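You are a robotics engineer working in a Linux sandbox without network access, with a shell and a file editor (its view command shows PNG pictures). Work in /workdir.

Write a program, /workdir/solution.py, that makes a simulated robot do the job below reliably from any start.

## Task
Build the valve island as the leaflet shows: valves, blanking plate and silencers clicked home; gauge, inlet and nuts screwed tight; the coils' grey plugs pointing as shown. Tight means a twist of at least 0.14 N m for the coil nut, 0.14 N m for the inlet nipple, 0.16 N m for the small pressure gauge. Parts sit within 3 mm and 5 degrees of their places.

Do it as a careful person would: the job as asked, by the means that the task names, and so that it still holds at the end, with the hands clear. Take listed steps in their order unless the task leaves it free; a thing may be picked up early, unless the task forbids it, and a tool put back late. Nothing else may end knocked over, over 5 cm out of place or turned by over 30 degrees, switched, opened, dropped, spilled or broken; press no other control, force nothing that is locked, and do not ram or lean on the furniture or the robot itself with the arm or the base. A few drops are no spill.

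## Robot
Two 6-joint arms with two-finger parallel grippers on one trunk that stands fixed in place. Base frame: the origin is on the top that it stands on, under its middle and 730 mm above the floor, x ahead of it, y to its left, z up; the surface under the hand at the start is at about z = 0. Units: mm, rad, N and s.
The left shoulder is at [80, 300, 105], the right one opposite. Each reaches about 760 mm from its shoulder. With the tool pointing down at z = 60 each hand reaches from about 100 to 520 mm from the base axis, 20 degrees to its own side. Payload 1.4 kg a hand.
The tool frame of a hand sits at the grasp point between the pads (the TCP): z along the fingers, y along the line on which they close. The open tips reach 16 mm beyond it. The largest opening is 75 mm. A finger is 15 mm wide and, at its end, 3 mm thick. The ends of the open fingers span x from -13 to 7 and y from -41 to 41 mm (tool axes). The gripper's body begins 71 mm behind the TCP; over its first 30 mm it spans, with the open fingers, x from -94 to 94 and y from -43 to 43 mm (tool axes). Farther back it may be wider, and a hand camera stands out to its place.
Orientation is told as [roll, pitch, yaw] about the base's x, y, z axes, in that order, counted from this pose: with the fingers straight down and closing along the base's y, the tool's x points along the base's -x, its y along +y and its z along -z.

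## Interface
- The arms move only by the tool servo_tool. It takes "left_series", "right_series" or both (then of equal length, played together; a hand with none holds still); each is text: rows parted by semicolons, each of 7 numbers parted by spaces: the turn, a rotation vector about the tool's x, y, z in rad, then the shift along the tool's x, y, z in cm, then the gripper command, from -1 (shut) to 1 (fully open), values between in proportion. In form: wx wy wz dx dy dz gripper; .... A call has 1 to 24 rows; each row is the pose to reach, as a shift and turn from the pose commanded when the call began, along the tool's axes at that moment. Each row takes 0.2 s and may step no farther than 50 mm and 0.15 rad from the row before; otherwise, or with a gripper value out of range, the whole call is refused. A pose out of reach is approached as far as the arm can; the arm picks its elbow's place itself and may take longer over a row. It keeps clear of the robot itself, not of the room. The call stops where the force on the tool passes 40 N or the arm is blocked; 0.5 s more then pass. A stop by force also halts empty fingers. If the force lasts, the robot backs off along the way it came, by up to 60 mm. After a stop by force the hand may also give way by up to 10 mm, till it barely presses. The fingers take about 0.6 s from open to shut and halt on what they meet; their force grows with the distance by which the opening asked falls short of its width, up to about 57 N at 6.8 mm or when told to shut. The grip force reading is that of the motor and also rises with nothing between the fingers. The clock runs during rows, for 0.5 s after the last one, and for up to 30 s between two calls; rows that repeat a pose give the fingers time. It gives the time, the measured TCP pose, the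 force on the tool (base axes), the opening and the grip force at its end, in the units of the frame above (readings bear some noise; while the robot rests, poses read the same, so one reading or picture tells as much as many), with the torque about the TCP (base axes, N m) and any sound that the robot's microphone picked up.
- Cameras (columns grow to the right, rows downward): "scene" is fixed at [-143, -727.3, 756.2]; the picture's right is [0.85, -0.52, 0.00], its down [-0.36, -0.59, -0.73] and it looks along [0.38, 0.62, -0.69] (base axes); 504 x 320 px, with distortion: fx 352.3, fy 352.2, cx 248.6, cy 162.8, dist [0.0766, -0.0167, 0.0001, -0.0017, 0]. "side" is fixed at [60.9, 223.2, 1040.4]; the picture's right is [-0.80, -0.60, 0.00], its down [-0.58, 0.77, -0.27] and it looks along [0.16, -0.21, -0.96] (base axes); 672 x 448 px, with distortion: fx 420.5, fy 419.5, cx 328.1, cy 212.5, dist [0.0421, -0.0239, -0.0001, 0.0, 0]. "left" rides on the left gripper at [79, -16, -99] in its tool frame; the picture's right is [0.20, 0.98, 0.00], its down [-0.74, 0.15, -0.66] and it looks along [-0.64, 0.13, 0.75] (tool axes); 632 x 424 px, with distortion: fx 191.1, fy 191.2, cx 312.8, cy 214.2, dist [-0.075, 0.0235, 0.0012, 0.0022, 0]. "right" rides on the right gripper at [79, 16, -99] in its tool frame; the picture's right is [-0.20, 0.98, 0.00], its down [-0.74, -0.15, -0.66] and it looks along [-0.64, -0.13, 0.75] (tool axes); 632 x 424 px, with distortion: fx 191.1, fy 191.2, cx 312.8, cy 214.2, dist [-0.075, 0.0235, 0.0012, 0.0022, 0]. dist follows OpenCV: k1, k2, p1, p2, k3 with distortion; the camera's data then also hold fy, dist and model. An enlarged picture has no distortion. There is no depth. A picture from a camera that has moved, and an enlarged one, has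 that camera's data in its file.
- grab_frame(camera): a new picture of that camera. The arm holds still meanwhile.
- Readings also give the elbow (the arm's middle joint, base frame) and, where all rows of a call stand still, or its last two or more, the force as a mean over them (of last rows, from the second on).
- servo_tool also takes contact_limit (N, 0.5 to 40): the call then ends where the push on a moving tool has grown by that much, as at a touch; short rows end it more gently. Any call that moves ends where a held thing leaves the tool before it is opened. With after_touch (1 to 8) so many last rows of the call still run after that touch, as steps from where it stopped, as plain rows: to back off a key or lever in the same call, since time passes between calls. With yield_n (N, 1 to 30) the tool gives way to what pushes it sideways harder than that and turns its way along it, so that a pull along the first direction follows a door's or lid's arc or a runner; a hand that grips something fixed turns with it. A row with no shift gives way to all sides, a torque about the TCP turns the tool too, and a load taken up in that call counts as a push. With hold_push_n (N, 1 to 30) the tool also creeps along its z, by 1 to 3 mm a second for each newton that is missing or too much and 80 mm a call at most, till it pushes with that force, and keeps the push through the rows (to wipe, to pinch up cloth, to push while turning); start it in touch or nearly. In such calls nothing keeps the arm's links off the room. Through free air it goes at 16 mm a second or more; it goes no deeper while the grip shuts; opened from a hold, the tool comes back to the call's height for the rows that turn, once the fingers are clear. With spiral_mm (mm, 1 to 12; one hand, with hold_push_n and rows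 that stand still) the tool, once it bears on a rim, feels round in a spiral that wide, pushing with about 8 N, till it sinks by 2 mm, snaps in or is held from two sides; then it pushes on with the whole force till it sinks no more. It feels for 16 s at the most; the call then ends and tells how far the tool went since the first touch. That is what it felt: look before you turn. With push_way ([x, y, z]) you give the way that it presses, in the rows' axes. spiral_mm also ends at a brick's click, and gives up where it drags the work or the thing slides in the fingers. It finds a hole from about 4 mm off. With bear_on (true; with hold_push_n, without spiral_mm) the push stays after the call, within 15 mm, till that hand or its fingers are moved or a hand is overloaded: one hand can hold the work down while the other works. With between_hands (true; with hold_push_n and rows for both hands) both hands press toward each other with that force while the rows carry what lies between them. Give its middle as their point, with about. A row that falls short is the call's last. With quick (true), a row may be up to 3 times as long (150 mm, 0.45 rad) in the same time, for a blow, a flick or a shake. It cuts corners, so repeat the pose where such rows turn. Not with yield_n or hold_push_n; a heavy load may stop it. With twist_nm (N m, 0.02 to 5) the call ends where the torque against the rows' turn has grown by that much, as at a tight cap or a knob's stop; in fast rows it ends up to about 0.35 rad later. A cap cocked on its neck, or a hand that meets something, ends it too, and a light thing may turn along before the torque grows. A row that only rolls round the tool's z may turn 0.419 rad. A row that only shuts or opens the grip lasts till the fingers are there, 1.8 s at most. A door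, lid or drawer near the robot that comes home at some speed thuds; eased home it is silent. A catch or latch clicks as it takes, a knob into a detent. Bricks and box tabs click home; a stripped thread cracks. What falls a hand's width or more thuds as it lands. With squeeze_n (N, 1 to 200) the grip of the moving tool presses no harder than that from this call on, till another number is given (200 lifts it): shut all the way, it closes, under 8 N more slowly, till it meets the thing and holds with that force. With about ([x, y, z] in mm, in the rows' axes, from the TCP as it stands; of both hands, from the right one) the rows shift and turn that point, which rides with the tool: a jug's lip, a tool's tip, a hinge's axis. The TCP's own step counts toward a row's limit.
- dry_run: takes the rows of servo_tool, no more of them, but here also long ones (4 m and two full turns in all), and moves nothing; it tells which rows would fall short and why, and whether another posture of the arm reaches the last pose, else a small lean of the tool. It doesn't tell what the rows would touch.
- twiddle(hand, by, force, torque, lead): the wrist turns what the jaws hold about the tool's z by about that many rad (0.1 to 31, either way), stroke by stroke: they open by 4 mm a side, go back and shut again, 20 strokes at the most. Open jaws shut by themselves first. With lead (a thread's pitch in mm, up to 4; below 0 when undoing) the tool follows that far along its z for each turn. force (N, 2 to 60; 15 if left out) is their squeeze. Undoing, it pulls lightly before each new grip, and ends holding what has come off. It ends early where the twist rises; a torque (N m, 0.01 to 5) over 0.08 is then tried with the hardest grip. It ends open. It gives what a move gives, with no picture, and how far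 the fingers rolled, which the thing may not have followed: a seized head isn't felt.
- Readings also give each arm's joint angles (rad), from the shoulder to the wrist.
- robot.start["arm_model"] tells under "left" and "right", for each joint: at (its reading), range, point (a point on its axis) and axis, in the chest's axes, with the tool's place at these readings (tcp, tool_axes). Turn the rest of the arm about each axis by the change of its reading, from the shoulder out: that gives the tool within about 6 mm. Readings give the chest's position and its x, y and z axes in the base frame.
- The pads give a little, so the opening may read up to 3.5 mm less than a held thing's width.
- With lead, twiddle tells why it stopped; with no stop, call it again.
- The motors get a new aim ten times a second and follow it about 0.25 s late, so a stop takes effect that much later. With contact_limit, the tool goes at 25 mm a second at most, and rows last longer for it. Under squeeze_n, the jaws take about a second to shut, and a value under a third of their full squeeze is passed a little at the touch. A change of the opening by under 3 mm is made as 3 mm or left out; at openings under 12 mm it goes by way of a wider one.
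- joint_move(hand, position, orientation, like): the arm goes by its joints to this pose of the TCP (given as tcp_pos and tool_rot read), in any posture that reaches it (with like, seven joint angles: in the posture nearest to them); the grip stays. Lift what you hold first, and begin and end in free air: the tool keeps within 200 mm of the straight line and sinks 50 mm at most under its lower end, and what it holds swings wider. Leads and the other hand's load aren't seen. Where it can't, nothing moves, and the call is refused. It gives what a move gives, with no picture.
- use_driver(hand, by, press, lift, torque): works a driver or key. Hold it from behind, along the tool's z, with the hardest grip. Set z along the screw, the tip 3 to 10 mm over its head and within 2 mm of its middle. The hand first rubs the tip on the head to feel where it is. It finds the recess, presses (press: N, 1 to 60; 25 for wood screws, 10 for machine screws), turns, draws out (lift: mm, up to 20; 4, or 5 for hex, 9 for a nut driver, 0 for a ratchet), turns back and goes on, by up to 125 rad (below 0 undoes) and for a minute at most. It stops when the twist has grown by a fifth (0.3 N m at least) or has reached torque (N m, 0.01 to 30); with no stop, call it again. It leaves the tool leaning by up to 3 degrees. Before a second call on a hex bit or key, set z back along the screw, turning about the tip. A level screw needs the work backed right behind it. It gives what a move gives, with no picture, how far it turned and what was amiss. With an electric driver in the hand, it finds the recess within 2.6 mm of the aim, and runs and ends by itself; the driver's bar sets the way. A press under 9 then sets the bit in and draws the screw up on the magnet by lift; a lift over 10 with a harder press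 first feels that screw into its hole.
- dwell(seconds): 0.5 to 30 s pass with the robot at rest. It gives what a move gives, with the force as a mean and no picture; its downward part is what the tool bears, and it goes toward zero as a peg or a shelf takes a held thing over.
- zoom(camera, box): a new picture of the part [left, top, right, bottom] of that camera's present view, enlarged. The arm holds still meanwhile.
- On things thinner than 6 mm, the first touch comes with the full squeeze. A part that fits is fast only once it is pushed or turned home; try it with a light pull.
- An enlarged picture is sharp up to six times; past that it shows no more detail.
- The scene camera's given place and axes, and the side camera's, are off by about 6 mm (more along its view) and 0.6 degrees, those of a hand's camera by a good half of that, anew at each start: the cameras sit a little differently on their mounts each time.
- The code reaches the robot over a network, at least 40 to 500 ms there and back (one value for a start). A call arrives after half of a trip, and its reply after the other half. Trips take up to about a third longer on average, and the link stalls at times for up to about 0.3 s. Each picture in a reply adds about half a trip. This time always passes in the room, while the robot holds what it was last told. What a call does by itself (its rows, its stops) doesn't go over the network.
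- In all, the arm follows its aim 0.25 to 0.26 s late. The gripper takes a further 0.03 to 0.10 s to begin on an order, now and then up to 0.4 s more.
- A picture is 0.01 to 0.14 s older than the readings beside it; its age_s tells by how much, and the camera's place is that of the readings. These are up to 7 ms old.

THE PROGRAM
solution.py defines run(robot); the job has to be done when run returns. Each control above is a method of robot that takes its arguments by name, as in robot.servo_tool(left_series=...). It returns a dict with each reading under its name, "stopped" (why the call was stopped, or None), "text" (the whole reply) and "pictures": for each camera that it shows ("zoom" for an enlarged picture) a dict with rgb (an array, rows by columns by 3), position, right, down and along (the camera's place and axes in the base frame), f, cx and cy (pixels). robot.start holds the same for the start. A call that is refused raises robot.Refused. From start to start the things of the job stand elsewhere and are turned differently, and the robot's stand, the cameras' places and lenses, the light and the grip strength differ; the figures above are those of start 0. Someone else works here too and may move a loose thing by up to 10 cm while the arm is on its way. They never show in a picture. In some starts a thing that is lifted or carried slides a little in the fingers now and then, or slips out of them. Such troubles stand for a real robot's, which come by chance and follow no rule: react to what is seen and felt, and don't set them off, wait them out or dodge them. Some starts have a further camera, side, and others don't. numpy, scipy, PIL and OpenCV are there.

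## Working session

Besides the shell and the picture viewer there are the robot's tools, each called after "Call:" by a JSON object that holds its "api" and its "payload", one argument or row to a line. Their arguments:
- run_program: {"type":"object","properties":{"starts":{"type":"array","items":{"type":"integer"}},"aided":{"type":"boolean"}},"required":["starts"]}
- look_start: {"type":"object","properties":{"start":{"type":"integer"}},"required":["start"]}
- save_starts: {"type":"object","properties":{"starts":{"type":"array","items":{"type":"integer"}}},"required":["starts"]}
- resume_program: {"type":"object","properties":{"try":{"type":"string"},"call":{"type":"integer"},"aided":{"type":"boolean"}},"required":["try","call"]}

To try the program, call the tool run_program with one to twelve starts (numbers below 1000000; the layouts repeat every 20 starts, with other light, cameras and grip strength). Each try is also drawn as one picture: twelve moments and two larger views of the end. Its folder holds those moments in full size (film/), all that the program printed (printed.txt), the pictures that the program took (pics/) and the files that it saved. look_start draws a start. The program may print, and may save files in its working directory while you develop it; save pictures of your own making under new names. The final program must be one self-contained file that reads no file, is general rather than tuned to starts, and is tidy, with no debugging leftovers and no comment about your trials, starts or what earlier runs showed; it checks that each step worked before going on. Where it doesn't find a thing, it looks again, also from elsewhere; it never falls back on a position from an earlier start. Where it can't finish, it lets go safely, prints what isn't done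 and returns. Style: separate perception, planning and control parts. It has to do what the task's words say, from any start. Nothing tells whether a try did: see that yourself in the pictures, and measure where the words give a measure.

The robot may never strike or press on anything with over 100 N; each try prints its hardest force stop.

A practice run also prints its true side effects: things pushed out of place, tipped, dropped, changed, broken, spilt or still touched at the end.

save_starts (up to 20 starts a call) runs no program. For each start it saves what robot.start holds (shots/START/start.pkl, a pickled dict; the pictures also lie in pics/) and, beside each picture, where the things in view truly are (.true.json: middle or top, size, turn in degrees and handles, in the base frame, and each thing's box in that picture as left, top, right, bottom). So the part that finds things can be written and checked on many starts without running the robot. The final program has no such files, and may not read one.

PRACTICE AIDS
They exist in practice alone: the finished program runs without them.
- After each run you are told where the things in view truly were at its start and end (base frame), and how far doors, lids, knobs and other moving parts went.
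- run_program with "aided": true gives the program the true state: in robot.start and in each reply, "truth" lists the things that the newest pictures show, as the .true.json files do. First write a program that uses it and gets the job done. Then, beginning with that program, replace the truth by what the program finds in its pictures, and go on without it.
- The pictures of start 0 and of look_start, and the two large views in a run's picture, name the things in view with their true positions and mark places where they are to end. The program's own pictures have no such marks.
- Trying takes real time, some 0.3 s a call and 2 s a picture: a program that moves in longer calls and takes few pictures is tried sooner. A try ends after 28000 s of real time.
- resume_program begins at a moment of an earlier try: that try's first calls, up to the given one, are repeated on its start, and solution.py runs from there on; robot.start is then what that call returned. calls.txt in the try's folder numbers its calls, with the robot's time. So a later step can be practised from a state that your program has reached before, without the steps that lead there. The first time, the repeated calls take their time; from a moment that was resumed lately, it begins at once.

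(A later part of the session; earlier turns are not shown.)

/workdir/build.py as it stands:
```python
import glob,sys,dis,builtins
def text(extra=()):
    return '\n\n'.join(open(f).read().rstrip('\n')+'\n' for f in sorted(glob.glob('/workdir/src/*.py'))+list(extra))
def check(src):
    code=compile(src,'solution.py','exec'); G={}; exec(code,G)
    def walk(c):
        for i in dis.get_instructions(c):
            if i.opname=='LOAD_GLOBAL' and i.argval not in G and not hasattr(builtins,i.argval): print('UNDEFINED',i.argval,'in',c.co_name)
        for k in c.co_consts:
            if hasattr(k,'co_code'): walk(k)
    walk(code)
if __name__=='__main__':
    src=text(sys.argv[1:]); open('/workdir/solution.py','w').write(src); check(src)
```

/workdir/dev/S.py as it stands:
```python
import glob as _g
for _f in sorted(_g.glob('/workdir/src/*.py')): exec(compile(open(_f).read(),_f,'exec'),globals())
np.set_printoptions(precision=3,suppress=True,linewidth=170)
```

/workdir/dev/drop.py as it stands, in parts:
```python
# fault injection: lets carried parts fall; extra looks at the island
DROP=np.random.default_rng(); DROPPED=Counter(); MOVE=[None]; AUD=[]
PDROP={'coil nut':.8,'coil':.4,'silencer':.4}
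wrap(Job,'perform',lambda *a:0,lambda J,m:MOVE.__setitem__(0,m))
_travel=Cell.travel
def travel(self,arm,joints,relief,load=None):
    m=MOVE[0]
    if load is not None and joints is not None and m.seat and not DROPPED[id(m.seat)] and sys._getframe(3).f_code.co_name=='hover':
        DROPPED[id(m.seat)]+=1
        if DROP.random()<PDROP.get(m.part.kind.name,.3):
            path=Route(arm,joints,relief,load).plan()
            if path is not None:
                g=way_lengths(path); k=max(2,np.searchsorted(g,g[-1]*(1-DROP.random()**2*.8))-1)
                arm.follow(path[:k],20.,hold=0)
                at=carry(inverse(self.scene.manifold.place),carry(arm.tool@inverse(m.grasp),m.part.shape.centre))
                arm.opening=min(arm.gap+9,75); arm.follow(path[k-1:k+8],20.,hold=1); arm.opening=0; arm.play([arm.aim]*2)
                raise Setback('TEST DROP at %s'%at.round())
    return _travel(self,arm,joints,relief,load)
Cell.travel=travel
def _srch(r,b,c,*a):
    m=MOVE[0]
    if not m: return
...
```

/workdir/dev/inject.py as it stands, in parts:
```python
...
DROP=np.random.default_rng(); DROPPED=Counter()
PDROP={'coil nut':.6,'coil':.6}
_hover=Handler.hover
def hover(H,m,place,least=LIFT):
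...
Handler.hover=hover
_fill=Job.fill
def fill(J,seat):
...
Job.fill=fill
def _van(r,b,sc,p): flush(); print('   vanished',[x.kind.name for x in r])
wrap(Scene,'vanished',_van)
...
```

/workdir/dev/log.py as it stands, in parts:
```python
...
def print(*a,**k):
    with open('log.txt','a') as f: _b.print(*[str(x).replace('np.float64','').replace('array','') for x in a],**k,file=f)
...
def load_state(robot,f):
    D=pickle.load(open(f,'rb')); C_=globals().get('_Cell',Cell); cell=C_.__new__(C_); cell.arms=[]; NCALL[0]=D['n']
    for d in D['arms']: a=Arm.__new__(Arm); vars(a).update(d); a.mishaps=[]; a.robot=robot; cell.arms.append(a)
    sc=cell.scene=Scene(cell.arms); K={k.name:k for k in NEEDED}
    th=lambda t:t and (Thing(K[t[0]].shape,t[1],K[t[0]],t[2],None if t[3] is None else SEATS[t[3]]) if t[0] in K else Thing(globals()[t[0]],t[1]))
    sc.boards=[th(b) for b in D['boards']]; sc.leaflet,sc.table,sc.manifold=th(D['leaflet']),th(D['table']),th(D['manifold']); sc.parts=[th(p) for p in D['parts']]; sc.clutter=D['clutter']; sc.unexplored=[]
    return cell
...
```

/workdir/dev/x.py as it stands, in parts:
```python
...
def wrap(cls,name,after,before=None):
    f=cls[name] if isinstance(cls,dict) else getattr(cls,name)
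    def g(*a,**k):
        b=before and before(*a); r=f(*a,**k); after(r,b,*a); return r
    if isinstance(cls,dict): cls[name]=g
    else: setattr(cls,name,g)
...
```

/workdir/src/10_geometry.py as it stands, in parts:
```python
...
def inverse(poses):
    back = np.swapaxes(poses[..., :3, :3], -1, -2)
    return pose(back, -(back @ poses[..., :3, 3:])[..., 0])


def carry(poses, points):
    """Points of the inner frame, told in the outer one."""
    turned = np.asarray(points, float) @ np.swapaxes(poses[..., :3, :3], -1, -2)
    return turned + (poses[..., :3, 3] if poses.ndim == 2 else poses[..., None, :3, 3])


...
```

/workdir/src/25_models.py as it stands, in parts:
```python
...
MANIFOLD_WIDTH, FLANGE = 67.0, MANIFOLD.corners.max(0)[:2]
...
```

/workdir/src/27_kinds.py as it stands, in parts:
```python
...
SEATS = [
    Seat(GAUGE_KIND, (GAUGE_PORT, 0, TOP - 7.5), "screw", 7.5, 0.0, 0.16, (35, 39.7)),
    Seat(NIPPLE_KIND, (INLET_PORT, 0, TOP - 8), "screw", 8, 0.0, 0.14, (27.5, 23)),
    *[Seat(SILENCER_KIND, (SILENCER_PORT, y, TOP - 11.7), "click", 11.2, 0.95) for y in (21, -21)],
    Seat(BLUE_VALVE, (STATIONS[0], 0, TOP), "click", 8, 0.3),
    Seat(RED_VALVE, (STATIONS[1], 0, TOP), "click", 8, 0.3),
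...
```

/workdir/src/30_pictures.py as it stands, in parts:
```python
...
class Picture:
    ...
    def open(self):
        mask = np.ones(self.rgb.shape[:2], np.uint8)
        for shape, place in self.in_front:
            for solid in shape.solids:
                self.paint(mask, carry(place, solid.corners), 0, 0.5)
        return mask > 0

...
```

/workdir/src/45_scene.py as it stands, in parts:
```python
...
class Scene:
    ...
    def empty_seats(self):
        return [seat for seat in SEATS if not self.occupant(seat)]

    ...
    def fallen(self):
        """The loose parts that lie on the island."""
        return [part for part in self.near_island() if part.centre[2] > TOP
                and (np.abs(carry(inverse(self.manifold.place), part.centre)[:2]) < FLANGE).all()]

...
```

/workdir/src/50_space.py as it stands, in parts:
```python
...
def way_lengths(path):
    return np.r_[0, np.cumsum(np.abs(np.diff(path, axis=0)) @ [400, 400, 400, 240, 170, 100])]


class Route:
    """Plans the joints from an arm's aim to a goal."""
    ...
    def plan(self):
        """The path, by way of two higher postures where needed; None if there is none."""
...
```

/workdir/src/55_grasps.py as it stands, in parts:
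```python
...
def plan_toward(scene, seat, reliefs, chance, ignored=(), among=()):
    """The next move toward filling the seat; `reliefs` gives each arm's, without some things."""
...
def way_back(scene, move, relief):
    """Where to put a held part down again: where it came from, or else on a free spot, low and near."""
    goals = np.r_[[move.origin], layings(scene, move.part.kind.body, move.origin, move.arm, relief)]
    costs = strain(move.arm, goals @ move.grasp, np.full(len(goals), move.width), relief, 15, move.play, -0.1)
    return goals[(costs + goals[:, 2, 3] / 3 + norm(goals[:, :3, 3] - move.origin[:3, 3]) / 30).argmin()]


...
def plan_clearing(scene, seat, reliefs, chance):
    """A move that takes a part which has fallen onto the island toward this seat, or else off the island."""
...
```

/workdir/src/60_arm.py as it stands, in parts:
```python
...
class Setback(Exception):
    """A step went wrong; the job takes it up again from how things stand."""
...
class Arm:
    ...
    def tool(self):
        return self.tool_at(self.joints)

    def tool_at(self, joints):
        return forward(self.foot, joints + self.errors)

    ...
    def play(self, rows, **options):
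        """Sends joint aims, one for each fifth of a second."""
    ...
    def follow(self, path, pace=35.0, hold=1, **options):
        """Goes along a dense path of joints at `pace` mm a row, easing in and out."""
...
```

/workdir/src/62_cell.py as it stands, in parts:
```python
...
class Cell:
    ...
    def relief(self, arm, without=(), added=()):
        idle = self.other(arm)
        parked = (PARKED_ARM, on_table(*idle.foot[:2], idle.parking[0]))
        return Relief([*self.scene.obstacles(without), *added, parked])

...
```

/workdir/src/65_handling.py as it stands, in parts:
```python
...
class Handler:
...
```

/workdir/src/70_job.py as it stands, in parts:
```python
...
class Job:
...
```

```bash
cd /workdir && cat dev/e8.py; cat tools/S.py | head -20; cat > dev/t22.py <<'EOF'
import sys,time,pickle; sys.path[:0]=['/workdir/tools','/workdir/dev']
src=''.join(open(f).read()+'\n' for f in sorted(__import__('glob').glob('/workdir/src/*.py')))
exec(src); import builtins
exec(open('/workdir/dev/log.py').read()); print=builtins.print
for f in ['050_start1132/m1006','050_start1101/m1059','050_start1101/m660','050_start1122/m1370','050_start1122/m1397','050_start1129/m949','050_start1130/m1193','050_start1132/m624','050_start1122/m611']:
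    try: c=load_state(None,'/workdir/runs/%s.st'%f)
    except FileNotFoundError: print(f,'none'); continue
    sc=c.scene; t=time.time(); seat=sc.empty_seats()[0]
    m=plan_clearing(sc,seat,c.reliefs,.1)
    print(f,seat.kind.name,[(p.kind.name,carry(inverse(sc.manifold.place),p.centre).round()) for p in sc.fallen()],m and (m.part.kind.name,m.arm.hand,bool(m.seat),m.goal[:3,3].round(),round(m.cost)),round(time.time()-t,1))
    if m:
        m.part.state='held'; t=time.time(); g=way_back(sc,m,c.relief(m.arm)); print('   back',m.origin[:3,3].round(),g[:3,3].round(),round(time.time()-t,1))
c=load_state(None,'/workdir/runs/050_start1133/s3.st'); sc=c.scene
for seat in SEATS[4:]:
    m=plan_toward(sc,seat,c.reliefs,.1)
    if m: m.part.state='held'; g=way_back(sc,m,c.relief(m.arm)); print('   back',m.part.kind.name,m.origin[:3,3].round(),g[:3,3].round()); m.part.state='loose'
EOF
cd dev && python t22.py
```

```text
_Cell=Cell
def Cell(robot):
    f=dict(l.split() for l in open('/workdir/dev/state.txt'))[str(start_no())]; cell=load_state(robot,f); cell.explore=lambda:0
    if cell.scene.having('fitted') or '/b' in f[-9:]: Job.berth_manifold=(lambda f,n=[0]:lambda J:(n.append(1),len(n)>2 and f(J)))(Job.berth_manifold)
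    def fill(J,seat,f=Job.fill,n=[]):
        n.append(1)
        if len(n)>NSEATS: raise Stuck('enough')
        f(J,seat)
    Job.fill=fill
    return cell
050_start1132/m1006 coil [('coil', array([-50.,   0.,  74.]))] ('coil', 'right', True, array([295., -36.,  62.]), 5) 0.6
   back [292. -13.  65.] [ 285. -117.    9.] 0.1
050_start1101/m1059 green valve [('coil', array([56., 22., 48.]))] ('coil', 'right', False, array([ 372., -185.,   -1.]), 4) 7.2
   back [165.  31.  34.] [ 366. -174.   -1.] 0.1
050_start1101/m660 red valve [('red valve', array([-11.,   1.,  44.]))] ('red valve', 'right', False, array([ 400., -140.,    1.]), 10) 8.6
   back [239.  -9.  44.] [ 323. -174.   12.] 0.1
050_start1122/m1370 coil nut [('coil nut', array([-52., -20.,  68.]))] ('coil nut', 'right', True, array([243., -68.,  90.]), 6) 1.0
   back [160.   2.  62.] [ 340. -181.   -0.] 0.1
050_start1122/m1397 coil nut [('coil nut', array([113., -11.,  65.]))] ('coil nut', 'right', True, array([243., -68.,  90.]), 4) 0.7
   back [ 257. -134.   60.] [ 371. -188.    6.] 0.1
050_start1129/m949 coil nut [('coil nut', array([-34.,   5., 106.]))] ('coil nut', 'right', True, array([210.,   9., 102.]), 4) 0.9
   back [201.   3. 112.] [389. -95.  13.] 0.1
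050_start1130/m1193 coil nut [('coil nut', array([ 57.,   8., 103.]))] ('coil nut', 'left', True, array([183.,  32.,  90.]), 4) 0.7
   back [182.  37.  98.] [331. 142.   6.] 0.1
050_start1132/m624 silencer [('silencer', array([47.,  3., 45.]))] ('silencer', 'right', False, array([249., -95.,   8.]), 11) 5.1
   back [162.  45.  45.] [162.  45.  45.] 0.1
050_start1122/m611 blanking plate [('blanking plate', array([19., -3., 51.]))] ('blanking plate', 'left', True, array([209., -41.,  32.]), 3) 0.4
   back [214. -54.  44.] [320.   5.   6.] 0.1
   back blue valve [221.  51.  21.] [221.  51.  21.]
   back red valve [199. 236.  21.] [199. 236.  21.]
   back blanking plate [ 238. -578.    9.] [ 238. -578.    9.]
   back green valve [238. 166.   9.] [238. 166.   9.]
   back coil [376. 253.   8.] [376. 253.   8.]
   back coil [376. 253.   8.] [376. 253.   8.]
   back coil [376. 253.   8.] [376. 253.   8.]
   back coil nut [ 220. -364.    9.] [ 220. -364.    9.]
   back coil nut [ 383. -355.    9.] [ 383. -355.    9.]
   back coil nut [ 220. -364.    9.] [ 220. -364.    9.]cat: tools/S.py: No such file or directory
```

```bash
cd /workdir && python - <<'EOF'
s=open('dev/inject.py').read()
a=s.index('_fill=Job.fill'); b=s.index('def _van(')
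s=s[:a]+s[b:]
a=s.index('_hover=Handler.hover'); b=s.index('def _van(')
s=s[:a]+'''MOVE=[None]
wrap(Job,'perform',lambda *a:0,lambda J,m:MOVE.__setitem__(0,m))
_travel=Cell.travel
def travel(self,arm,joints,relief,load=None):
    m=MOVE[0]
    if load is not None and joints is not None and m.seat and not DROPPED[id(m.seat)] and DROPPED['n']<5 and sys._getframe(3).f_code.co_name=='fit':
        DROPPED[id(m.seat)]+=1
        if DROP.random()<PDROP.get(m.part.kind.name,.25):
            path=Route(arm,joints,relief,load).plan()
            if path is not None:
                DROPPED['n']+=1
                at=carry(inverse(self.scene.manifold.place),arm.tool_at(path)[:,:3,3]); over=np.flatnonzero((np.abs(at[:,:2])<FLANGE+15).all(1))
                g=way_lengths(path); k=max(2,np.searchsorted(g,DROP.uniform(g[over[0]],g[-1]))-1)
                arm.follow(path[:k],20.,hold=0)
                at=carry(inverse(self.scene.manifold.place),carry(arm.tool@inverse(m.grasp),m.part.shape.centre))
                arm.opening=min(arm.gap+9,75); arm.follow(path[k-1:k+2],20.,hold=2); arm.opening=0; arm.play([arm.aim]*2)
                raise Setback('TEST DROP at %s'%at.round())
    return _travel(self,arm,joints,relief,load)
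Cell.travel=travel
'''+s[b:]
s=s.replace("PDROP={'coil nut':.6,'coil':.6}","PDROP={'coil nut':.5,'coil':.5}").replace('3300','3000')
open('dev/inject2.py','w').write(s)
EOF
grep -n "_getframe\|def go" dev/x.py; python - <<'EOF'
# frames above travel: 1 Cell.go, 2 dev go, 3 hover, 4 fit
import re
f='/workdir/dev/inject2.py'; s=open(f).read().replace("sys._getframe(3).f_code.co_name=='fit'","sys._getframe(4).f_code.co_name=='fit'"); open(f,'w').write(s)
EOF
cd /workdir && python build.py dev/log.py dev/x.py dev/inject2.py; cp -r src backup/src_051
```

```text
43:wrap(Arm,'set_opening',lambda r,b,a,o:o==0 and sys._getframe(2).f_code.co_name=='close_on' and TW.append('gap%.1f'%a.gap))
60:def go(self,arm,joints,relief,load=None):
63:        flush(); print('  GO FAILED',e,arm.hand,arm.aim,joints,'by',sys._getframe(1).f_code.co_name); save_state(self,'go%d'%NCALL[0]); pickle.dump((arm.hand,joints,load),open('go%d.pkl'%NCALL[0],'wb')); raise
```

Call:
{"api": "run_program", "payload": {
  "starts": [1203,1206,1208,1211,1214,1217],
  "aided": true
}}

```text
start 1203: the program ran to its end; ended at 3535 s after 1890 calls; force stops 0; side effects: none; picture: runs/051_start1203/film.png
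truly, at the start (base frame, mm): valve manifold middle [311.0, -5.0, 20.0], turned -102.0 degrees; solenoid coil middle [491.0, 401.0, 23.0], turned -43.0 degrees; solenoid coil middle [423.0, 392.0, 23.0], turned -49.0 degrees; solenoid coil middle [361.0, 437.0, 23.0], turned -118.0 degrees; blue valve middle [326.0, 199.0, 22.0], turned -97.0 degrees; coil nut middle [344.0, -224.0, 15.0], turned -78.0 degrees; red valve middle [281.0, 389.0, 22.0], turned -117.0 degrees; coil nut middle [288.0, -248.0, 15.0], turned 123.0 degrees; green valve middle [318.0, 260.0, 22.0], turned 112.0 degrees; coil nut middle [376.0, -410.0, 15.0], turned -75.0 degrees; blanking plate middle [365.0, -315.0, 17.0], turned 63.0 degrees; silencer middle [451.0, -237.0, 17.0], turned 80.0 degrees; silencer middle [390.0, -216.0, 17.0], turned 89.0 degrees; inlet nipple middle [466.0, -285.0, 19.0], turned 127.0 degrees; small pressure gauge middle [467.0, -390.0, 27.0], turned -11.0 degrees; valve board middle [365.0, 315.0, 10.0], turned -89.0 degrees
truly, at the end (base frame, mm): valve manifold middle [207.0, -15.0, 20.0], turned -53.0 degrees; solenoid coil middle [255.0, -41.0, 76.0], turned -43.0 degrees; solenoid coil middle [179.0, 58.0, 76.0], turned -53.0 degrees; solenoid coil middle [204.0, 24.0, 76.0], turned -54.0 degrees; blue valve middle [161.0, 45.0, 66.0], turned -53.0 degrees; coil nut middle [173.0, 53.0, 96.0], turned -30.0 degrees; red valve middle [187.0, 11.0, 66.0], turned -53.0 degrees; coil nut middle [257.0, -81.0, 42.0], turned -130.0 degrees; green valve middle [238.0, -56.0, 66.0], turned -53.0 degrees; coil nut middle [198.0, 19.0, 96.0], turned -20.0 degrees; blanking plate middle [212.0, -23.0, 40.0], turned 127.0 degrees; silencer middle [243.0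, -98.0, 45.0], turned 173.0 degrees; silencer middle [277.0, -73.0, 45.0], turned 35.0 degrees; inlet nipple middle [282.0, -114.0, 45.0], turned -82.0 degrees; small pressure gauge middle [133.0, 82.0, 42.0], turned 133.0 degrees; valve board middle [365.0, 315.0, 10.0], turned -89.0 degrees

start 1206: the program ran to its end; ended at 1606 s after 685 calls; force stops 0; side effects: none; picture: runs/051_start1206/film.png
truly, at the start (base frame, mm): valve manifold middle [259.0, -1.0, 20.0], turned -170.0 degrees; solenoid coil middle [321.0, 268.0, 23.0], turned -71.0 degrees; solenoid coil middle [341.0, 172.0, 23.0], turned -128.0 degrees; solenoid coil middle [434.0, 161.0, 23.0], turned 84.0 degrees; blue valve middle [270.0, 195.0, 43.0], turned -90.0 degrees; coil nut middle [206.0, -308.0, 15.0], turned 112.0 degrees; red valve middle [277.0, 388.0, 22.0], turned 90.0 degrees; coil nut middle [247.0, -207.0, 6.0], turned -162.0 degrees; green valve middle [235.0, 261.0, 22.0], turned 109.0 degrees; coil nut middle [279.0, -480.0, 15.0], turned -116.0 degrees; blanking plate middle [331.0, -234.0, 13.0], turned -98.0 degrees; silencer middle [315.0, -352.0, 17.0], turned 64.0 degrees; silencer middle [443.0, -358.0, 8.0], turned -18.0 degrees; inlet nipple middle [425.0, -276.0, 19.0], turned 65.0 degrees; small pressure gauge middle [292.0, -414.0, 27.0], turned 53.0 degrees; valve board middle [315.0, 265.0, 10.0], turned -90.0 degrees
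truly, at the end (base frame, mm): valve manifold middle [234.0, 23.0, 20.0], turned 149.0 degrees; solenoid coil middle [321.0, 268.0, 23.0], turned -71.0 degrees; solenoid coil middle [341.0, 172.0, 23.0], turned -128.0 degrees; solenoid coil middle [434.0, 161.0, 23.0], turned 84.0 degrees; blue valve middle [270.0, 195.0, 43.0], turned -90.0 degrees; coil nut middle [206.0, -308.0, 15.0], turned 112.0 degrees; red valve middle [277.0, 388.0, 22.0], turned 90.0 degrees; coil nut middle [247.0, -207.0, 6.0], turned -162.0 degrees; green valve middle [235.0, 261.0, 22.0], turned 109.0 degrees; coil nut middle [279.0, -480.0, 15.0], turned -116.0 degrees; blanking plate middle [331.0, -234.0, 13.0], turned -98.0 degrees; silencer middle [312.0, -350.0, 17.0], turned 150.0 degrees; silencer middle [443.0, -358.0, 8.0], turned -18.0 degrees; inlet nipple middle [30.0, 175.0, 10.0], turned 31.0 degrees; small pressure gauge middle [338.0, -40.0, 42.0], turned -68.0 degrees; fittings board middle [292.0, -378.0, 13.0], turned -91.0 degrees

start 1208: the program ran to its end; ended at 5043 s after 2279 calls; force stops 0; side effects: none; picture: runs/051_start1208/film.png
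truly, at the start (base frame, mm): valve manifold middle [334.0, -33.0, 20.0], turned -3.0 degrees; solenoid coil middle [464.0, 408.0, 23.0], turned -125.0 degrees; solenoid coil middle [348.0, 414.0, 23.0], turned -45.0 degrees; solenoid coil middle [394.0, 228.0, 23.0], turned -175.0 degrees; blue valve middle [296.0, 195.0, 22.0], turned -139.0 degrees; coil nut middle [326.0, -176.0, 11.0], turned 149.0 degrees; red valve middle [259.0, 383.0, 22.0], turned 148.0 degrees; coil nut middle [272.0, -272.0, 15.0], turned 1.0 degrees; green valve middle [290.0, 288.0, 22.0], turned 128.0 degrees; coil nut middle [365.0, -297.0, 15.0], turned -112.0 degrees; blanking plate middle [356.0, -423.0, 17.0], turned -161.0 degrees; silencer middle [445.0, -292.0, 17.0], turned 174.0 degrees; silencer middle [541.0, -418.0, 8.0], turned -20.0 degrees; inlet nipple middle [503.0, -232.0, 10.0], turned -157.0 degrees; small pressure gauge middle [473.0, -191.0, 27.0], turned -6.0 degrees; valve board middle [367.0, 299.0, 10.0], turned -88.0 degrees
truly, at the end (base frame, mm): valve manifold middle [221.0, -26.0, 20.0], turned -46.0 degrees; solenoid coil middle [214.0, 13.0, 76.0], turned -47.0 degrees; solenoid coil middle [185.0, 43.0, 76.0], turned -46.0 degrees; solenoid coil middle [272.0, -47.0, 76.0], turned -41.0 degrees; blue valve middle [169.0, 28.0, 66.0], turned -46.0 degrees; coil nut middle [267.0, -85.0, 38.0], turned -90.0 degrees; red valve middle [198.0, -2.0, 66.0], turned -46.0 degrees; coil nut middle [208.0, 8.0, 96.0], turned 107.0 degrees; green valve middle [257.0, -63.0, 66.0], turned -46.0 degrees; coil nut middle [179.0, 38.0, 96.0], turned 62.0 degrees; blanking plate middle [227.0, -32.0, 40.0], turned 134.0 degrees; silencer middle [267.0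, -104.0, 45.0], turned -64.0 degrees; silencer middle [298.0, -74.0, 45.0], turned 58.0 degrees; inlet nipple middle [307.0, -115.0, 45.0], turned -136.0 degrees; small pressure gauge middle [136.0, 62.0, 42.0], turned -82.0 degrees; valve board middle [367.0, 299.0, 10.0], turned -88.0 degrees

start 1211: the program ran to its end; ended at 2347 s after 1213 calls; force stops 0; side effects: none; picture: runs/051_start1211/film.png
truly, at the start (base frame, mm): valve manifold middle [370.0, -76.0, 20.0], turned -173.0 degrees; solenoid coil middle [457.0, 316.0, 23.0], turned -13.0 degrees; solenoid coil middle [467.0, 213.0, 23.0], turned 2.0 degrees; solenoid coil middle [414.0, 158.0, 23.0], turned -19.0 degrees; blue valve middle [285.0, 143.0, 23.0], turned -90.0 degrees; coil nut middle [262.0, -225.0, 6.0], turned 30.0 degrees; red valve middle [267.0, 390.0, 22.0], turned 83.0 degrees; coil nut middle [285.0, -292.0, 15.0], turned -143.0 degrees; green valve middle [295.0, 226.0, 22.0], turned 101.0 degrees; coil nut middle [371.0, -392.0, 15.0], turned 151.0 degrees; blanking plate middle [490.0, -290.0, 17.0], turned -88.0 degrees; silencer middle [352.0, -474.0, 17.0], turned -60.0 degrees; silencer middle [379.0, -289.0, 17.0], turned -137.0 degrees; inlet nipple middle [499.0, -353.0, 19.0], turned -33.0 degrees; small pressure gauge middle [500.0, -483.0, 27.0], turned -29.0 degrees; valve board middle [365.0, 265.0, 10.0], turned -90.0 degrees
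truly, at the end (base frame, mm): valve manifold middle [216.0, 4.0, 20.0], turned 136.0 degrees; solenoid coil middle [224.0, -35.0, 76.0], turned 137.0 degrees; solenoid coil middle [164.0, 24.0, 76.0], turned 135.0 degrees; solenoid coil middle [254.0, -64.0, 76.0], turned 135.0 degrees; blue valve middle [269.0, -48.0, 66.0], turned 135.0 degrees; coil nut middle [170.0, 29.0, 96.0], turned -81.0 degrees; red valve middle [240.0, -19.0, 66.0], turned 135.0 degrees; coil nut middle [260.0, -59.0, 96.0], turned 154.0 degrees; green valve middle [179.0, 40.0, 66.0], turned 136.0 degrees; coil nut middle [230.0, -29.0, 96.0], turned -2.0 degrees; blanking plate middle [210.0, 10.0, 40.0], turned 136.0 degrees; silencer middle [168.0, 80.0, 45.0], turned 28.0 degrees; silencer middle [138.0, 50.0, 45.0], turned 1.0 degrees; inlet nipple middle [127.0, 90.0, 45.0], turned -74.0 degrees; small pressure gauge middle [303.0, -81.0, 42.0], turned 16.0 degrees; black plug middle [256.0, 429.0, 7.0], turned 90.0 degrees

start 1214: the program ran to its end; ended at 909 s after 400 calls; force stops 0; side effects: none; picture: runs/051_start1214/film.png
truly, at the start (base frame, mm): valve manifold middle [359.0, 11.0, 20.0], turned 113.0 degrees; solenoid coil middle [359.0, 263.0, 23.0], turned 46.0 degrees; solenoid coil middle [388.0, 436.0, 23.0], turned -60.0 degrees; solenoid coil middle [477.0, 327.0, 23.0], turned -158.0 degrees; blue valve middle [294.0, 232.0, 22.0], turned 54.0 degrees; coil nut middle [278.0, -203.0, 15.0], turned 11.0 degrees; red valve middle [252.0, 369.0, 22.0], turned -138.0 degrees; coil nut middle [339.0, -266.0, 15.0], turned 151.0 degrees; green valve middle [320.0, 315.0, 43.0], turned -90.0 degrees; coil nut middle [385.0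, -174.0, 11.0], turned 39.0 degrees; blanking plate middle [319.0, -350.0, 17.0], turned 105.0 degrees; silencer middle [465.0, -201.0, 17.0], turned 161.0 degrees; silencer middle [466.0, -324.0, 17.0], turned 168.0 degrees; inlet nipple middle [390.0, -425.0, 19.0], turned 158.0 degrees; small pressure gauge middle [487.0, -384.0, 27.0], turned 115.0 degrees; valve board middle [365.0, 315.0, 10.0], turned -90.0 degrees
truly, at the end (base frame, mm): valve manifold middle [228.0, 25.0, 20.0], turned 149.0 degrees; solenoid coil middle [359.0, 263.0, 23.0], turned 46.0 degrees; solenoid coil middle [388.0, 436.0, 23.0], turned -60.0 degrees; solenoid coil middle [477.0, 327.0, 23.0], turned -158.0 degrees; blue valve middle [294.0, 232.0, 22.0], turned 54.0 degrees; coil nut middle [278.0, -203.0, 15.0], turned 11.0 degrees; red valve middle [252.0, 369.0, 22.0], turned -138.0 degrees; coil nut middle [339.0, -266.0, 15.0], turned 151.0 degrees; green valve middle [320.0, 315.0, 43.0], turned -90.0 degrees; coil nut middle [385.0, -174.0, 11.0], turned 39.0 degrees; blanking plate middle [319.0, -350.0, 17.0], turned 105.0 degrees; silencer middle [465.0, -201.0, 17.0], turned 159.0 degrees; silencer middle [466.0, -324.0, 17.0], turned 167.0 degrees; inlet nipple middle [116.0, 148.0, 10.0], turned 143.0 degrees; small pressure gauge middle [333.0, -38.0, 42.0], turned -73.0 degrees; valve board middle [365.0, 315.0, 10.0], turned -90.0 degrees

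start 1217: the program ran to its end; ended at 2029 s after 1090 calls; force stops 0; side effects: none; picture: runs/051_start1217/film.png
truly, at the start (base frame, mm): valve manifold middle [286.0, -60.0, 20.0], turned -42.0 degrees; solenoid coil middle [462.0, 129.0, 16.0], turned 33.0 degrees; solenoid coil middle [438.0, 305.0, 23.0], turned 147.0 degrees; solenoid coil middle [446.0, 238.0, 23.0], turned -121.0 degrees; blue valve middle [307.0, 176.0, 22.0], turned -95.0 degrees; coil nut middle [274.0, -335.0, 15.0], turned 174.0 degrees; red valve middle [308.0, 292.0, 22.0], turned -110.0 degrees; coil nut middle [311.0, -244.0, 15.0], turned -14.0 degrees; green valve middle [307.0, 240.0, 22.0], turned 86.0 degrees; coil nut middle [404.0, -488.0, 11.0], turned 10.0 degrees; blanking plate middle [338.0, -431.0, 17.0], turned -71.0 degrees; silencer middle [458.0, -513.0, 8.0], turned -62.0 degrees; silencer middle [444.0, -356.0, 17.0], turned 161.0 degrees; inlet nipple middle [369.0, -255.0, 19.0], turned 78.0 degrees; small pressure gauge middle [362.0, -328.0, 27.0], turned 94.0 degrees; valve board middle [350.0, 269.0, 10.0], turned -90.0 degrees
truly, at the end (base frame, mm): valve manifold middle [248.0, -51.0, 20.0], turned 13.0 degrees; solenoid coil middle [462.0, 129.0, 16.0], turned 33.0 degrees; solenoid coil middle [438.0, 305.0, 23.0], turned 147.0 degrees; solenoid coil middle [446.0, 238.0, 23.0], turned -121.0 degrees; blue valve middle [307.0, 176.0, 22.0], turned -95.0 degrees; coil nut middle [274.0, -335.0, 15.0], turned 174.0 degrees; red valve middle [308.0, 292.0, 22.0], turned -110.0 degrees; coil nut middle [311.0, -244.0, 15.0], turned -14.0 degrees; green valve middle [307.0, 240.0, 22.0], turned 86.0 degrees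; coil nut middle [404.0, -488.0, 11.0], turned 10.0 degrees; blanking plate middle [338.0, -431.0, 17.0], turned -71.0 degrees; silencer middle [329.0, -10.0, 45.0], turned -34.0 degrees; silencer middle [350.0, -43.0, 40.0], turned -159.0 degrees; inlet nipple middle [369.0, -22.0, 45.0], turned -17.0 degrees; small pressure gauge middle [129.0, -79.0, 42.0], turned -162.0 degrees; black plug middle [256.0, 429.0, 7.0], turned 90.0 degrees
```

```bash
cd /workdir && python dev/sum.py 051 200 | cut -c1-620
```

```text
== 051_start1203 25 stagings 2 slides
 [602] green valve l SE: GO FAILED TEST DROP at [41. 67. 78.] left [-0.89  0.15  1.74  0.82 -0.   -0.9 ] [-1.02  0.44  1.45  1.19 -0.   -1.65] by hover; TEST DROP at [41. 67. 78.]; S near [('green valve', ([70., 68., 16.]), 84)]; vanished []; check green valve; 
 [638] green valve r st: not where it was; S near [('green valve', ([71., 68., 16.]), 84)]; check green valve; 
 [724] coil l SEAT c3 w: GO FAILED TEST DROP at [-68.  66.  95.] left [-0.89 -0.15  1.9   1.17 -0.   -1.4 ] [-1.02 -0.04  1.8   1.32 -0.   -1.64] by hover; TEST DROP at [-68.  66.  95.]; S near [('coil', ([-40., 155.,  14.]), 0)]; vanished []; check coil; 
 [803] coil l SEAT c3 w: GO FAILED TEST DROP at [ 50.  20. 136.] left [-1.08  0.25  1.42  1.03 -0.04 -0.13] [-1.08  0.38  1.28  1.17 -0.04 -0.13] by hover; TEST DROP at [ 50.  20. 136.]; {seated 0.68 0.70 z0.4 yaw-8.6 seated 0.66 0.82 z-0.2 yaw-10.6 gap43.3 HELD 0.71 d1.2 a4 (-1.8 0.1 0.7) seated 0.74 0.79 z-0.6 yaw3.6 seated 0.72 0.80 z0.1 yaw4.6 gap43.6 (-0.2 -0.4 0.0) seated 0.71 0.} 
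 [845] coil nut r SEAT: GO FAILED TEST DROP at [ 58.  14. 129.] right [ 1.03  0.14  1.62  1.31  0.01 -1.22] [ 1.34  0.33  1.43  1.45  0.02 -1.94] by hover; TEST DROP at [ 58.  14. 129.]; S near [('coil nut', ([79.,  1., 42.]), 90)]; vanished []; check coil nut; 
 [1028] coil nut l stag: the coil nut doesn't come up; check coil nut; 
 [1040] coil nut l stag: the coil nut doesn't come up; check coil nut; 
 [1052] coil nut r stag: not where it was; S near [('coil nut', ([85.,  1., 42.]), 90)]; check coil nut; 
 [1147] coil nut r stag: not where it was; S near [('coil nut', ([84., -0., 42.]), 90)]; check coil nut; 
 [1228] coil nut r stag: not where it was; S near [('coil nut', ([84., -1., 42.]), 90)]; check coil nut; 
 [1310] coil nut l stag: the coil nut doesn't come up; check coil nut; 
 [1464] coil nut r stag: not where it was; S near [('coil nut', ([81., -0., 42.]), 6)]; check coil nut; 
 [1548] coil nut r stag: not where it was; S near [('coil nut', ([83.,  0., 42.]), 90)]; check coil nut; 
 [1665] coil nut l stag: the coil nut doesn't come up; check coil nut; 
 [1677] coil nut l stag: the coil nut doesn't come up; check coil nut; 
 [1689] coil nut l stag: the coil nut doesn't come up; check coil nut; 
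 [1700] coil nut l stag: the coil nut doesn't come up; check coil nut; S near [('coil nut', ([84.,  0., 42.]), 90)]; 
 [1722] coil nut r stag: not where it was; S near [('coil nut', ([85.,  1., 43.]), 98)]; check coil nut; S near [('coil nut', ([84.,  0., 42.]), 90)]; 
 [1826] coil nut l stag: the coil nut doesn't come up; check coil nut; S near [('coil nut', ([83.,  0., 42.]), 90)]; 
 [1849] coil nut l stag: the coil nut doesn't come up; check coil nut; S near [('coil nut', ([84.,  0., 42.]), 90)]; 
 [1873] coil nut r stag: not where it was; S near [('coil nut', ([84.,  0., 42.]), 90)]; check coil nut; Not done: the coil nut can't be fitted. Still to be fitted: coil nut.; END 1890 t 2442 cpu 351 mb 515 yaws 
== 051_start1206 3 stagings 2 slides
 [293] inlet nipple l S: GO FAILED TEST DROP at [116.   4.  72.] left [-1.17 -0.12  2.05  1.11 -0.03 -0.86] [-1.17 -0.08  2.06  1.11 -0.03 -0.86] by hover; TEST DROP at [116.   4.  72.]; not where it was; {seated 0.15 -1.00 z-1.0 yaw31.4 seated 0.20 -1.00 z1.6 yaw32.1 ISLAND 0.59 seated 0.19 -0.91 z2.8 yaw7.3 seated 0.12 -0.98 z2.9 yaw0.2} S near []; vanished []; check inlet nipple; 
 [459] inlet nipple r s: not where it was; {DRIFT6.9 refit 0.45 -0.01 d16.1} S near []; check inlet nipple; S near []; check inlet nipple; S near []; check inlet nipple; S near []; check inlet nipple; S near []; check inlet nipple; S near []; check inlet nipple; Not done: the inlet nipple can't be fitted. Still to be fitted: inlet nipple, silencer, silencer, blue valve, red valve, blanking plate, green valve, coil, coil, coil, coil nut, coil nut, coil nut.; END 685 t 1015 cpu 313 mb 787 yaws 
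== 051_start1208 16 stagings 1 slides
 [152] gauge r SEAT c5: GO FAILED TEST DROP at [-26.  67.  57.] right [ 1.2   0.42  1.47  1.16 -0.   -0.87] [ 1.41  0.51  1.37  1.31 -0.   -0.63] by hover; TEST DROP at [-26.  67.  57.]; S near [('gauge', ([-26.,  66.,  28.]), 0)]; vanished []; check gauge; 
 [748] coil nut r SEAT: GO FAILED TEST DROP at [ 31.  13. 127.] right [ 1.09  0.11  1.71  1.23 -0.   -1.41] [ 1.32  0.28  1.49  1.42 -0.   -1.76] by hover; TEST DROP at [ 31.  13. 127.]; S near [('coil nut', ([18., 12., 53.]), 0), ('coil nut', ([159.,  58.,   6.]), 0)]; vanished []; check coil nut; 
 [780] coil nut l stage: not where it was; S near [('coil nut', ([157.,  57.,   6.]), 0), ('coil nut', ([18., 12., 53.]), 0)]; check coil nut; 
 [797] coil nut l stage: not where it was; S near [('coil nut', ([158.,  57.,   6.]), 0), ('coil nut', ([18., 12., 53.]), 0)]; check coil nut; 
 [814] coil nut r stage: not where it was; S near [('coil nut', ([159.,  57.,   6.]), 0), ('coil nut', ([18., 12., 53.]), 0)]; check coil nut; 
 [829] coil nut r stage: not where it was; S near [('coil nut', ([159.,  58.,   6.]), 0), ('coil nut', ([18., 12., 53.]), 0)]; check coil nut; 
 [845] coil nut l stage: not where it was; S near [('coil nut', ([18., 12., 53.]), 0), ('coil nut', ([158.,  58.,  11.]), 38)]; check coil nut; 
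 [982] coil nut r stage: not where it was; S near [('coil nut', ([19.,  9., 53.]), 0)]; check coil nut; 
 [1142] coil nut r SEAT: GO FAILED TEST DROP at [ 88.  16. 120.] right [ 0.88  0.06  1.72  1.23 -0.   -1.33] [ 0.98  0.14  1.65  1.39 -0.   -1.84] by hover; TEST DROP at [ 88.  16. 120.]; S near [('coil nut', ([ 77., -14.,  58.]), 90)]; vanished []; check coil nut; 
 [1297] coil nut r stag: not where it was; S near [('coil nut', ([ 74., -13.,  44.]), 95)]; check coil nut; S near [('coil nut', ([163.,  30.,  12.]), 59)]; 
 [1583] coil nut r stag: not where it was; S near [('coil nut', ([109.,  -6.,  71.]), 79)]; check coil nut; 
 [1754] coil nut r stag: not where it was; S near [('coil nut', ([77., -6., 38.]), 0)]; check coil nut; S near [('coil nut', ([161.,  46.,  10.]), 33)]; 
 [2026] coil nut r SEAT: not where it was; S near [('coil nut', ([75., -6., 38.]), 0)]; vanished []; check coil nut; S near [('coil nut', ([75., -5., 38.]), 0)]; check coil nut; S near [('coil nut', ([76., -5., 38.]), 0)]; check coil nut; S near [('coil nut', ([75., -3., 34.]), 172)]; check coil nut; Not done: the coil nut can't be fitted. Still to be fitted: coil nut.; END 2279 t 2870 cpu 273 mb 598 yaws 
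== 051_start1211 7 stagings 1 slides
 [598] coil l SEAT c3 w: GO FAILED TEST DROP at [-75.  15. 134.] left [-0.93  0.34  1.34  1.27  0.12 -1.73] [-0.93  0.47  1.2   1.41  0.12 -1.73] by hover; TEST DROP at [-75.  15. 134.]; not where it was; {seated 0.38 0.42 z2.4 yaw-0.4 seated 0.36 0.30 z-2.0 yaw4.2 seated 0.33 0.61 z35.3 yaw7.4 seated 0.35 0.63 z25.9 yaw4.4} S near [('coil', ([-78.,  23., 101.]), 22)]; vanished []; check coil; 
 [695] coil l SEAT c3 w: GO FAILED TEST DROP at [ 36. -12. 140.] left [-1.24  0.13  1.57  1.34 -0.01  0.75] [-1.35  0.15  1.6   1.35 -0.01  0.99] by hover; TEST DROP at [ 36. -12. 140.]; not where it was; {seated 0.25 -0.84 z-3.5 yaw-164.0 seated 0.27 -0.73 z1.8 yaw-94.9 seated 0.39 -0.53 z34.4 yaw-0.1 seated 0.26 -0.81 z-0.3 yaw-166.3} S near [('coil', ([ 62., -93.,  13.]), 90)]; vanished []; check coil; 
 [780] coil nut r SEAT: GO FAILED TEST DROP at [-116.   31.  109.] right [ 0.92 -0.01  1.77  1.23 -0.   -1.39] [ 1.02  0.14  1.65  1.35 -0.   -1.63] by hover; TEST DROP at [-116.   31.  109.]; S near [('coil nut', ([-115.,   42.,   17.]), 98)]; vanished []; check coil nut; 
 [1015] coil nut l SEAT: GO FAILED TEST DROP at [ -9. -45.  95.] left [-0.92  0.04  1.86  1.08 -0.01 -1.54] [-1.07  0.04  1.75  1.31 -0.01 -1.61] by hover; TEST DROP at [ -9. -45.  95.]; S near []; vanished []; check coil nut; 
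 [1047] coil nut l SEAT: vanished []; 
 The valve island is built. END 1213 t 1718 cpu 210 mb 473 yaws -0.6 0.9 -0.3
== 051_start1214 1 stagings 1 slides
 : {<<8 left hand out of reach, approached as far as the arm can: row 4 (row 4: joint 4 at its end (1 is at the shoulder); short>>} 
 [153] gauge r SEAT c2: GO FAILED TEST DROP at [-125.   -8.   75.] right [ 0.86  0.29  1.64  1.1  -0.03 -1.73] [ 0.86  0.39  1.55  1.23 -0.03 -1.73] by hover; TEST DROP at [-125.   -8.   75.]; not where it was; {ISLAND 0.59 seated 0.24 -0.13 z6.8 yaw6.3 ISLAND 0.58 seated 0.25 -0.25 z9.0 yaw-0.7 ISLAND 0.54 seated 0.25 -0.09 z2.0 yaw2.7 ISLAND 0.46} S near [('gauge', ([-119.,    7.,   51.]), 47)]; vanished []; check gauge; 
 [302] inlet nipple l S: {refit 0.86 0.75 d6.2 gap10.5 <314 heard: thud>} GO FAILED TEST DROP at [185. -92. 124.] left [-0.87 -0.65  2.24  1.37 -0.05 -0.67] [-1.1  -0.12  2.11  1.17 -0.02 -1.1 ] by hover; TEST DROP at [185. -92. 124.]; S near [('inlet nipple', ([160., -45.,  10.]), 90)]; vanished []; check inlet nipple; S near [('inlet nipple', ([160., -44.,  14.]), 90)]; check inlet nipple; S near [('inlet nipple', ([160., -44.,  14.]), 90)]; check inlet nipple; S near [('inlet nipple', ([160., -44.,  14.]), 90)]; check inlet nipple; S near [('inlet nipple', ([160., -44.,  14.]), 90)]; check inlet nipple; S near
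== 051_start1217 9 stagings 3 slides
 : TILT coil nut [404.0, -488.0, 11.0] 39 15; 
 [451] silencer r SEAT: the grasp doesn't suit the silencer as it lies; vanished []; check silencer; 
 [481] silencer r SEAT: GO FAILED TEST DROP at [ 95. -20. 119.] right [ 0.3   0.25  1.85  0.86 -0.77  1.3 ] [ 0.3   0.45  1.76  1.05 -0.77  1.3 ] by hover; TEST DROP at [ 95. -20. 119.]; not where it was; {seated 0.25 0.24 z2.4 yaw0.1 seated 0.16 0.02 z13.2 yaw-3.7 seated 0.24 -0.08 z10.7 yaw-0.1 seated 0.21 -0.36 z3.5 yaw-1.5} S near []; vanished []; check silencer; S near []; 
 [547] silencer l stage: not where it was; S near [('silencer', ([-111.,  -23.,   37.]), 95)]; check silencer; 
 [640] silencer l stage: not where it was; S near []; check silencer; 
 [657] silencer l stage: not where it was; S near []; check silencer; S near []; 
 [854] silencer l stage: not where it was; S near []; check silencer; 
 [946] silencer l stage: not where it was; S near [('silencer', ([-168.,    5.,   12.]), 113)]; check silencer; S near []; 
 [1039] silencer l stag: not where it was; S near []; check silencer; S near [('silencer', ([-139.,  -22.,   78.]), 61)]; 
 [1066] silencer r SEAT: not where it was; S near []; vanished []; check silencer; Not done: the silencer can't be fitted. Still to be fitted: silencer, blue valve, red valve, blanking plate, green valve, coil, coil, coil, coil nut, coil nut, coil nut.; END 1090 t 1171 cpu 206 mb 470 yaws 
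```

```bash
cd /workdir && for r in 033 034 035 036 037 038 039 040 041 043 044; do for d in runs/${r}_start*; do [ -f $d/log.txt ] || continue; n=$(grep -c "^[a-z ]*: the [a-z]* arm was stopped.*held thing left" $d/log.txt); echo -n "${d##*/}:$n "; done; done; echo; grep -h -A2 "^[a-z ]*: the [a-z]* arm was stopped.*held thing left" runs/03[3-9]*/log.txt runs/04[0-4]*/log.txt | grep -v "^--" | cut -c1-120 | grep -v "^\[" | sed 's/the \(left\|right\) arm was stopped.*//' | paste - - | head -70; for d in runs/045*; do echo $d; cat $d/printed.txt | cut -c1-100; done
```

```text
033_start69:0 034_start72:3 034_start73:0 034_start74:0 034_start75:2 034_start76:0 034_start77:1 035_start73:0 036_start73:0 037_start78:1 037_start79:3 037_start92:2 037_start93:0 037_start95:1 037_start97:0 040_start80:2 040_start81:2 040_start82:1 040_start83:1 040_start84:0 040_start85:0 041_start86:0 041_start87:0 041_start88:0 041_start89:1 041_start90:0 041_start91:0 043_start106:0 043_start107:0 043_start94:0 043_start96:1 043_start98:0 043_start99:0 044_start100:0 044_start101:0 044_start102:4 044_start103:0 044_start104:0 044_start105:2 
silencer: 	  searched [518] [[ 271. -147.   64.]] missing []
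coil: 	  searched [735] [[421. 181. 108.]] missing []
coil nut: 	  searched [1198] [[ 424. -410.  106.]] missing ['coil nut']
    <1118 heard: thud, thud>	inlet nipple: 
  searched [309] [[ 331. -166.   62.]] missing []	inlet nipple: 
  searched [332] [[ 437. -329.  111.]] missing []	  searched [342] [[ 409. -299.   19.]] missing []
coil nut: 	  searched [1341] [[ 324. -189.  215.]] missing []
coil: 	  searched [795] [[432. 230.  54.]] missing []
silencer: 	  searched [439] [[ 389. -239.   39.]] missing []
blanking plate: 	  searched [603] [[ 333. -355.   52.]] missing []
coil nut: 	  searched [1017] [[ 519. -447.   36.]] missing []
red valve: 	  searched [586] [[342. 349.  79.]] missing []
coil: 	  searched [709] [[430. 271.  63.]] missing []
coil: 	  searched [737] [[387. 168.  42.]] missing []
coil: 	  searched [716] [[344. 139.  51.]] missing []
coil nut: 	  searched [785] [[ 237. -127.   83.]] missing []
gauge: 	  searched [189] [[ 471. -298.   66.]] missing []
inlet nipple: 	  searched [334] [[ 278. -138.   50.]] missing []
red valve: 	  searched [526] [[285. 342.  46.]] missing []
blue valve: 	  searched [506] [[288. 105.  56.]] missing []
blue valve: 	  searched [498] [[291.  31.  71.]] missing []
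green valve: 	  searched [777] [[308. 201.  73.]] missing []
green valve: 	  searched [627] [[385. -83.  60.]] missing []
coil: 	  searched [719] [[295.  96.  43.]] missing []
coil: 	  searched [742] [[449. 284.  50.]] missing []
coil nut: 	  searched [1050] [[ 286. -199.   57.]] missing []
green valve: 	  searched [627] [[229.  72.  85.]] missing []
coil nut: 	  searched [937] [[ 176. -199.   44.]] missing []
runs/045_start108
The valve island is built.
runs/045_start109
inlet nipple: the right arm was stopped: stopped in row 7 (right hand): the held thing left the tool
inlet nipple: the right arm was stopped: stopped in row 15 (right hand): the held thing left the too
silencer: the silencer is not where it was
coil: the coil lies otherwise than thought
coil: the grasp doesn't suit the coil as it lies
coil: the coil is not where it was
The valve island is built.
runs/045_start110
inlet nipple: the inlet nipple is not where it was
red valve: the manifold is not where it was
coil: the manifold is not where it was
coil: the coil is not where it was
coil: the coil is not where it was
coil: the coil lies otherwise than thought
coil: the coil lies otherwise than thought
coil: the grasp doesn't suit the coil as it lies
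Not done: the coil can't be fitted. Still to be fitted: coil, coil nut, coil nut, coil nut.
runs/045_start111
coil: the coil lies otherwise than thought
coil: the left arm was stopped: stopped in row 6 (left hand): the held thing left the tool; the comm
coil: the coil lies otherwise than thought
coil: the coil lies otherwise than thought
coil: the coil is not where it was
coil: the left arm was stopped: stopped in row 6 (left hand): the held thing left the tool; the comm
coil: the coil lies otherwise than thought
coil nut: the coil nut is not where it was
coil nut: the coil nut is not where it was
The valve island is built.
runs/045_start112
gauge: the gauge is not where it was
coil: the left arm was stopped: stopped in row 23 (left hand): the held thing left the tool; the com
coil nut: the coil nut is not where it was
The valve island is built.
runs/045_start113
red valve: the right arm was stopped: stopped in row 12 (right hand): the held thing left the tool; 
red valve: the red valve is not where it was
coil: the coil lies otherwise than thought
coil nut: the right arm was stopped: stopped in row 14 (right hand): the held thing left the tool; t
Not done: the coil nut can't be fitted. Still to be fitted: coil nut.
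```

```bash
cd /workdir && grep -n -A2 "^\[780\|^\[797\|^\[814\|^\[829\|^\[845\|^\[982\|^\[1297\|^\[1583\|^\[1754" runs/051_start1208/log.txt | cut -c1-260; echo; grep -A2 "^\[1028\|^\[1040\|^\[1052\|^\[1147\|^\[1228\|^\[1310" runs/051_start1203/log.txt | cut -c1-260
```

```text
55:[780 t1054] coil nut l stage [380. 343.   9.] c12 w20 [30. 30.] [242. -32.  53.]
56-coil nut: the coil nut is not where it was
57-    refit 0.81 -0.38 d4.8
--
61:[797 t1072] coil nut l stage [380. 343.   9.] c13 w20 [30. 30.] [242. -32.  53.]
62-coil nut: the coil nut is not where it was
63-    refit 0.73 -0.48 d4.8
--
67:[814 t1089] coil nut r stage [370.  43.  -0.] c13 w20 [30. 30.] [241. -32.  53.]
68-coil nut: the coil nut is not where it was
69-    refit 0.89 -0.08 d3.5
--
73:[829 t1103] coil nut r stage [370.  43.  -0.] c13 w20 [15. 15.] [241. -33.  53.]
74-coil nut: the coil nut is not where it was
75-    refit 0.98 -0.46 d3.6
--
79:[845 t1120] coil nut l stage [380. 343.   9.] c14 w20 [37. 38.] [242. -32.  53.]
80-coil nut: the coil nut is not where it was
81-    refit 0.67 -0.72 d4.5
--
87:[982 t1398] coil nut r stage [ 360. -207.    9.] c12 w20 [7. 8.] [242. -32.  53.]
88-coil nut: the coil nut is not where it was
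89-    refit 0.91 0.10 d2.7
--
103:[1297 t1928] coil nut r stage [ 360. -207.    9.] c14 w20 [33. 49.] [262. -92.  58.]
104-coil nut: the coil nut is not where it was
105-    refit 0.49 -0.14 d8.5
--
111:[1583 t2192] coil nut r stage [ 360. -207.    9.] c15 w20 [13. 49.] [ 355. -123.   12.]
112-coil nut: the coil nut is not where it was
113-    refit 0.28 -1.00 d6.3
--
117:[1754 t2347] coil nut r stage [370.  -7.  -0.] c18 w20 [48. 26.] [ 290. -109.   71.]
118-coil nut: the coil nut is not where it was
119-    refit 0.32 -0.73 d9.1

[1028 t1407] coil nut l stage [316. 108.  10.] c14 w12 [7. 7.] [257. -80.  42.]
coil nut: the coil nut doesn't come up
    refit 0.88 0.81 d3.1 gap13.0
--
[1040 t1426] coil nut l stage [326. 103.  10.] c10 w12 [7. 7.] [256. -82.  42.]
coil nut: the coil nut doesn't come up
    refit 0.89 0.71 d2.6 gap13.4
--
[1052 t1444] coil nut r stage [ 366. -148.   10.] c10 w12 [38. 38.] [258. -84.  42.]
coil nut: the coil nut is not where it was
    refit 0.81 -0.98 d3.5
--
[1147 t1506] coil nut r stage [ 365. -150.   10.] c11 w12 [45. 45.] [259. -82.  42.]
coil nut: the coil nut is not where it was
    refit 0.97 -0.90 d2.9
--
[1228 t1566] coil nut r stage [ 329. -212.   19.] c9 w12 [52. 52.] [259. -82.  42.]
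coil nut: the coil nut is not where it was
    refit 0.00 -1.00 d3.0
--
[1310 t1631] coil nut l stage [319.  98.  10.] c11 w12 [0. 0.] [258. -82.  42.]
coil nut: the coil nut doesn't come up
    refit 0.79 0.61 d1.4 gap13.4
```

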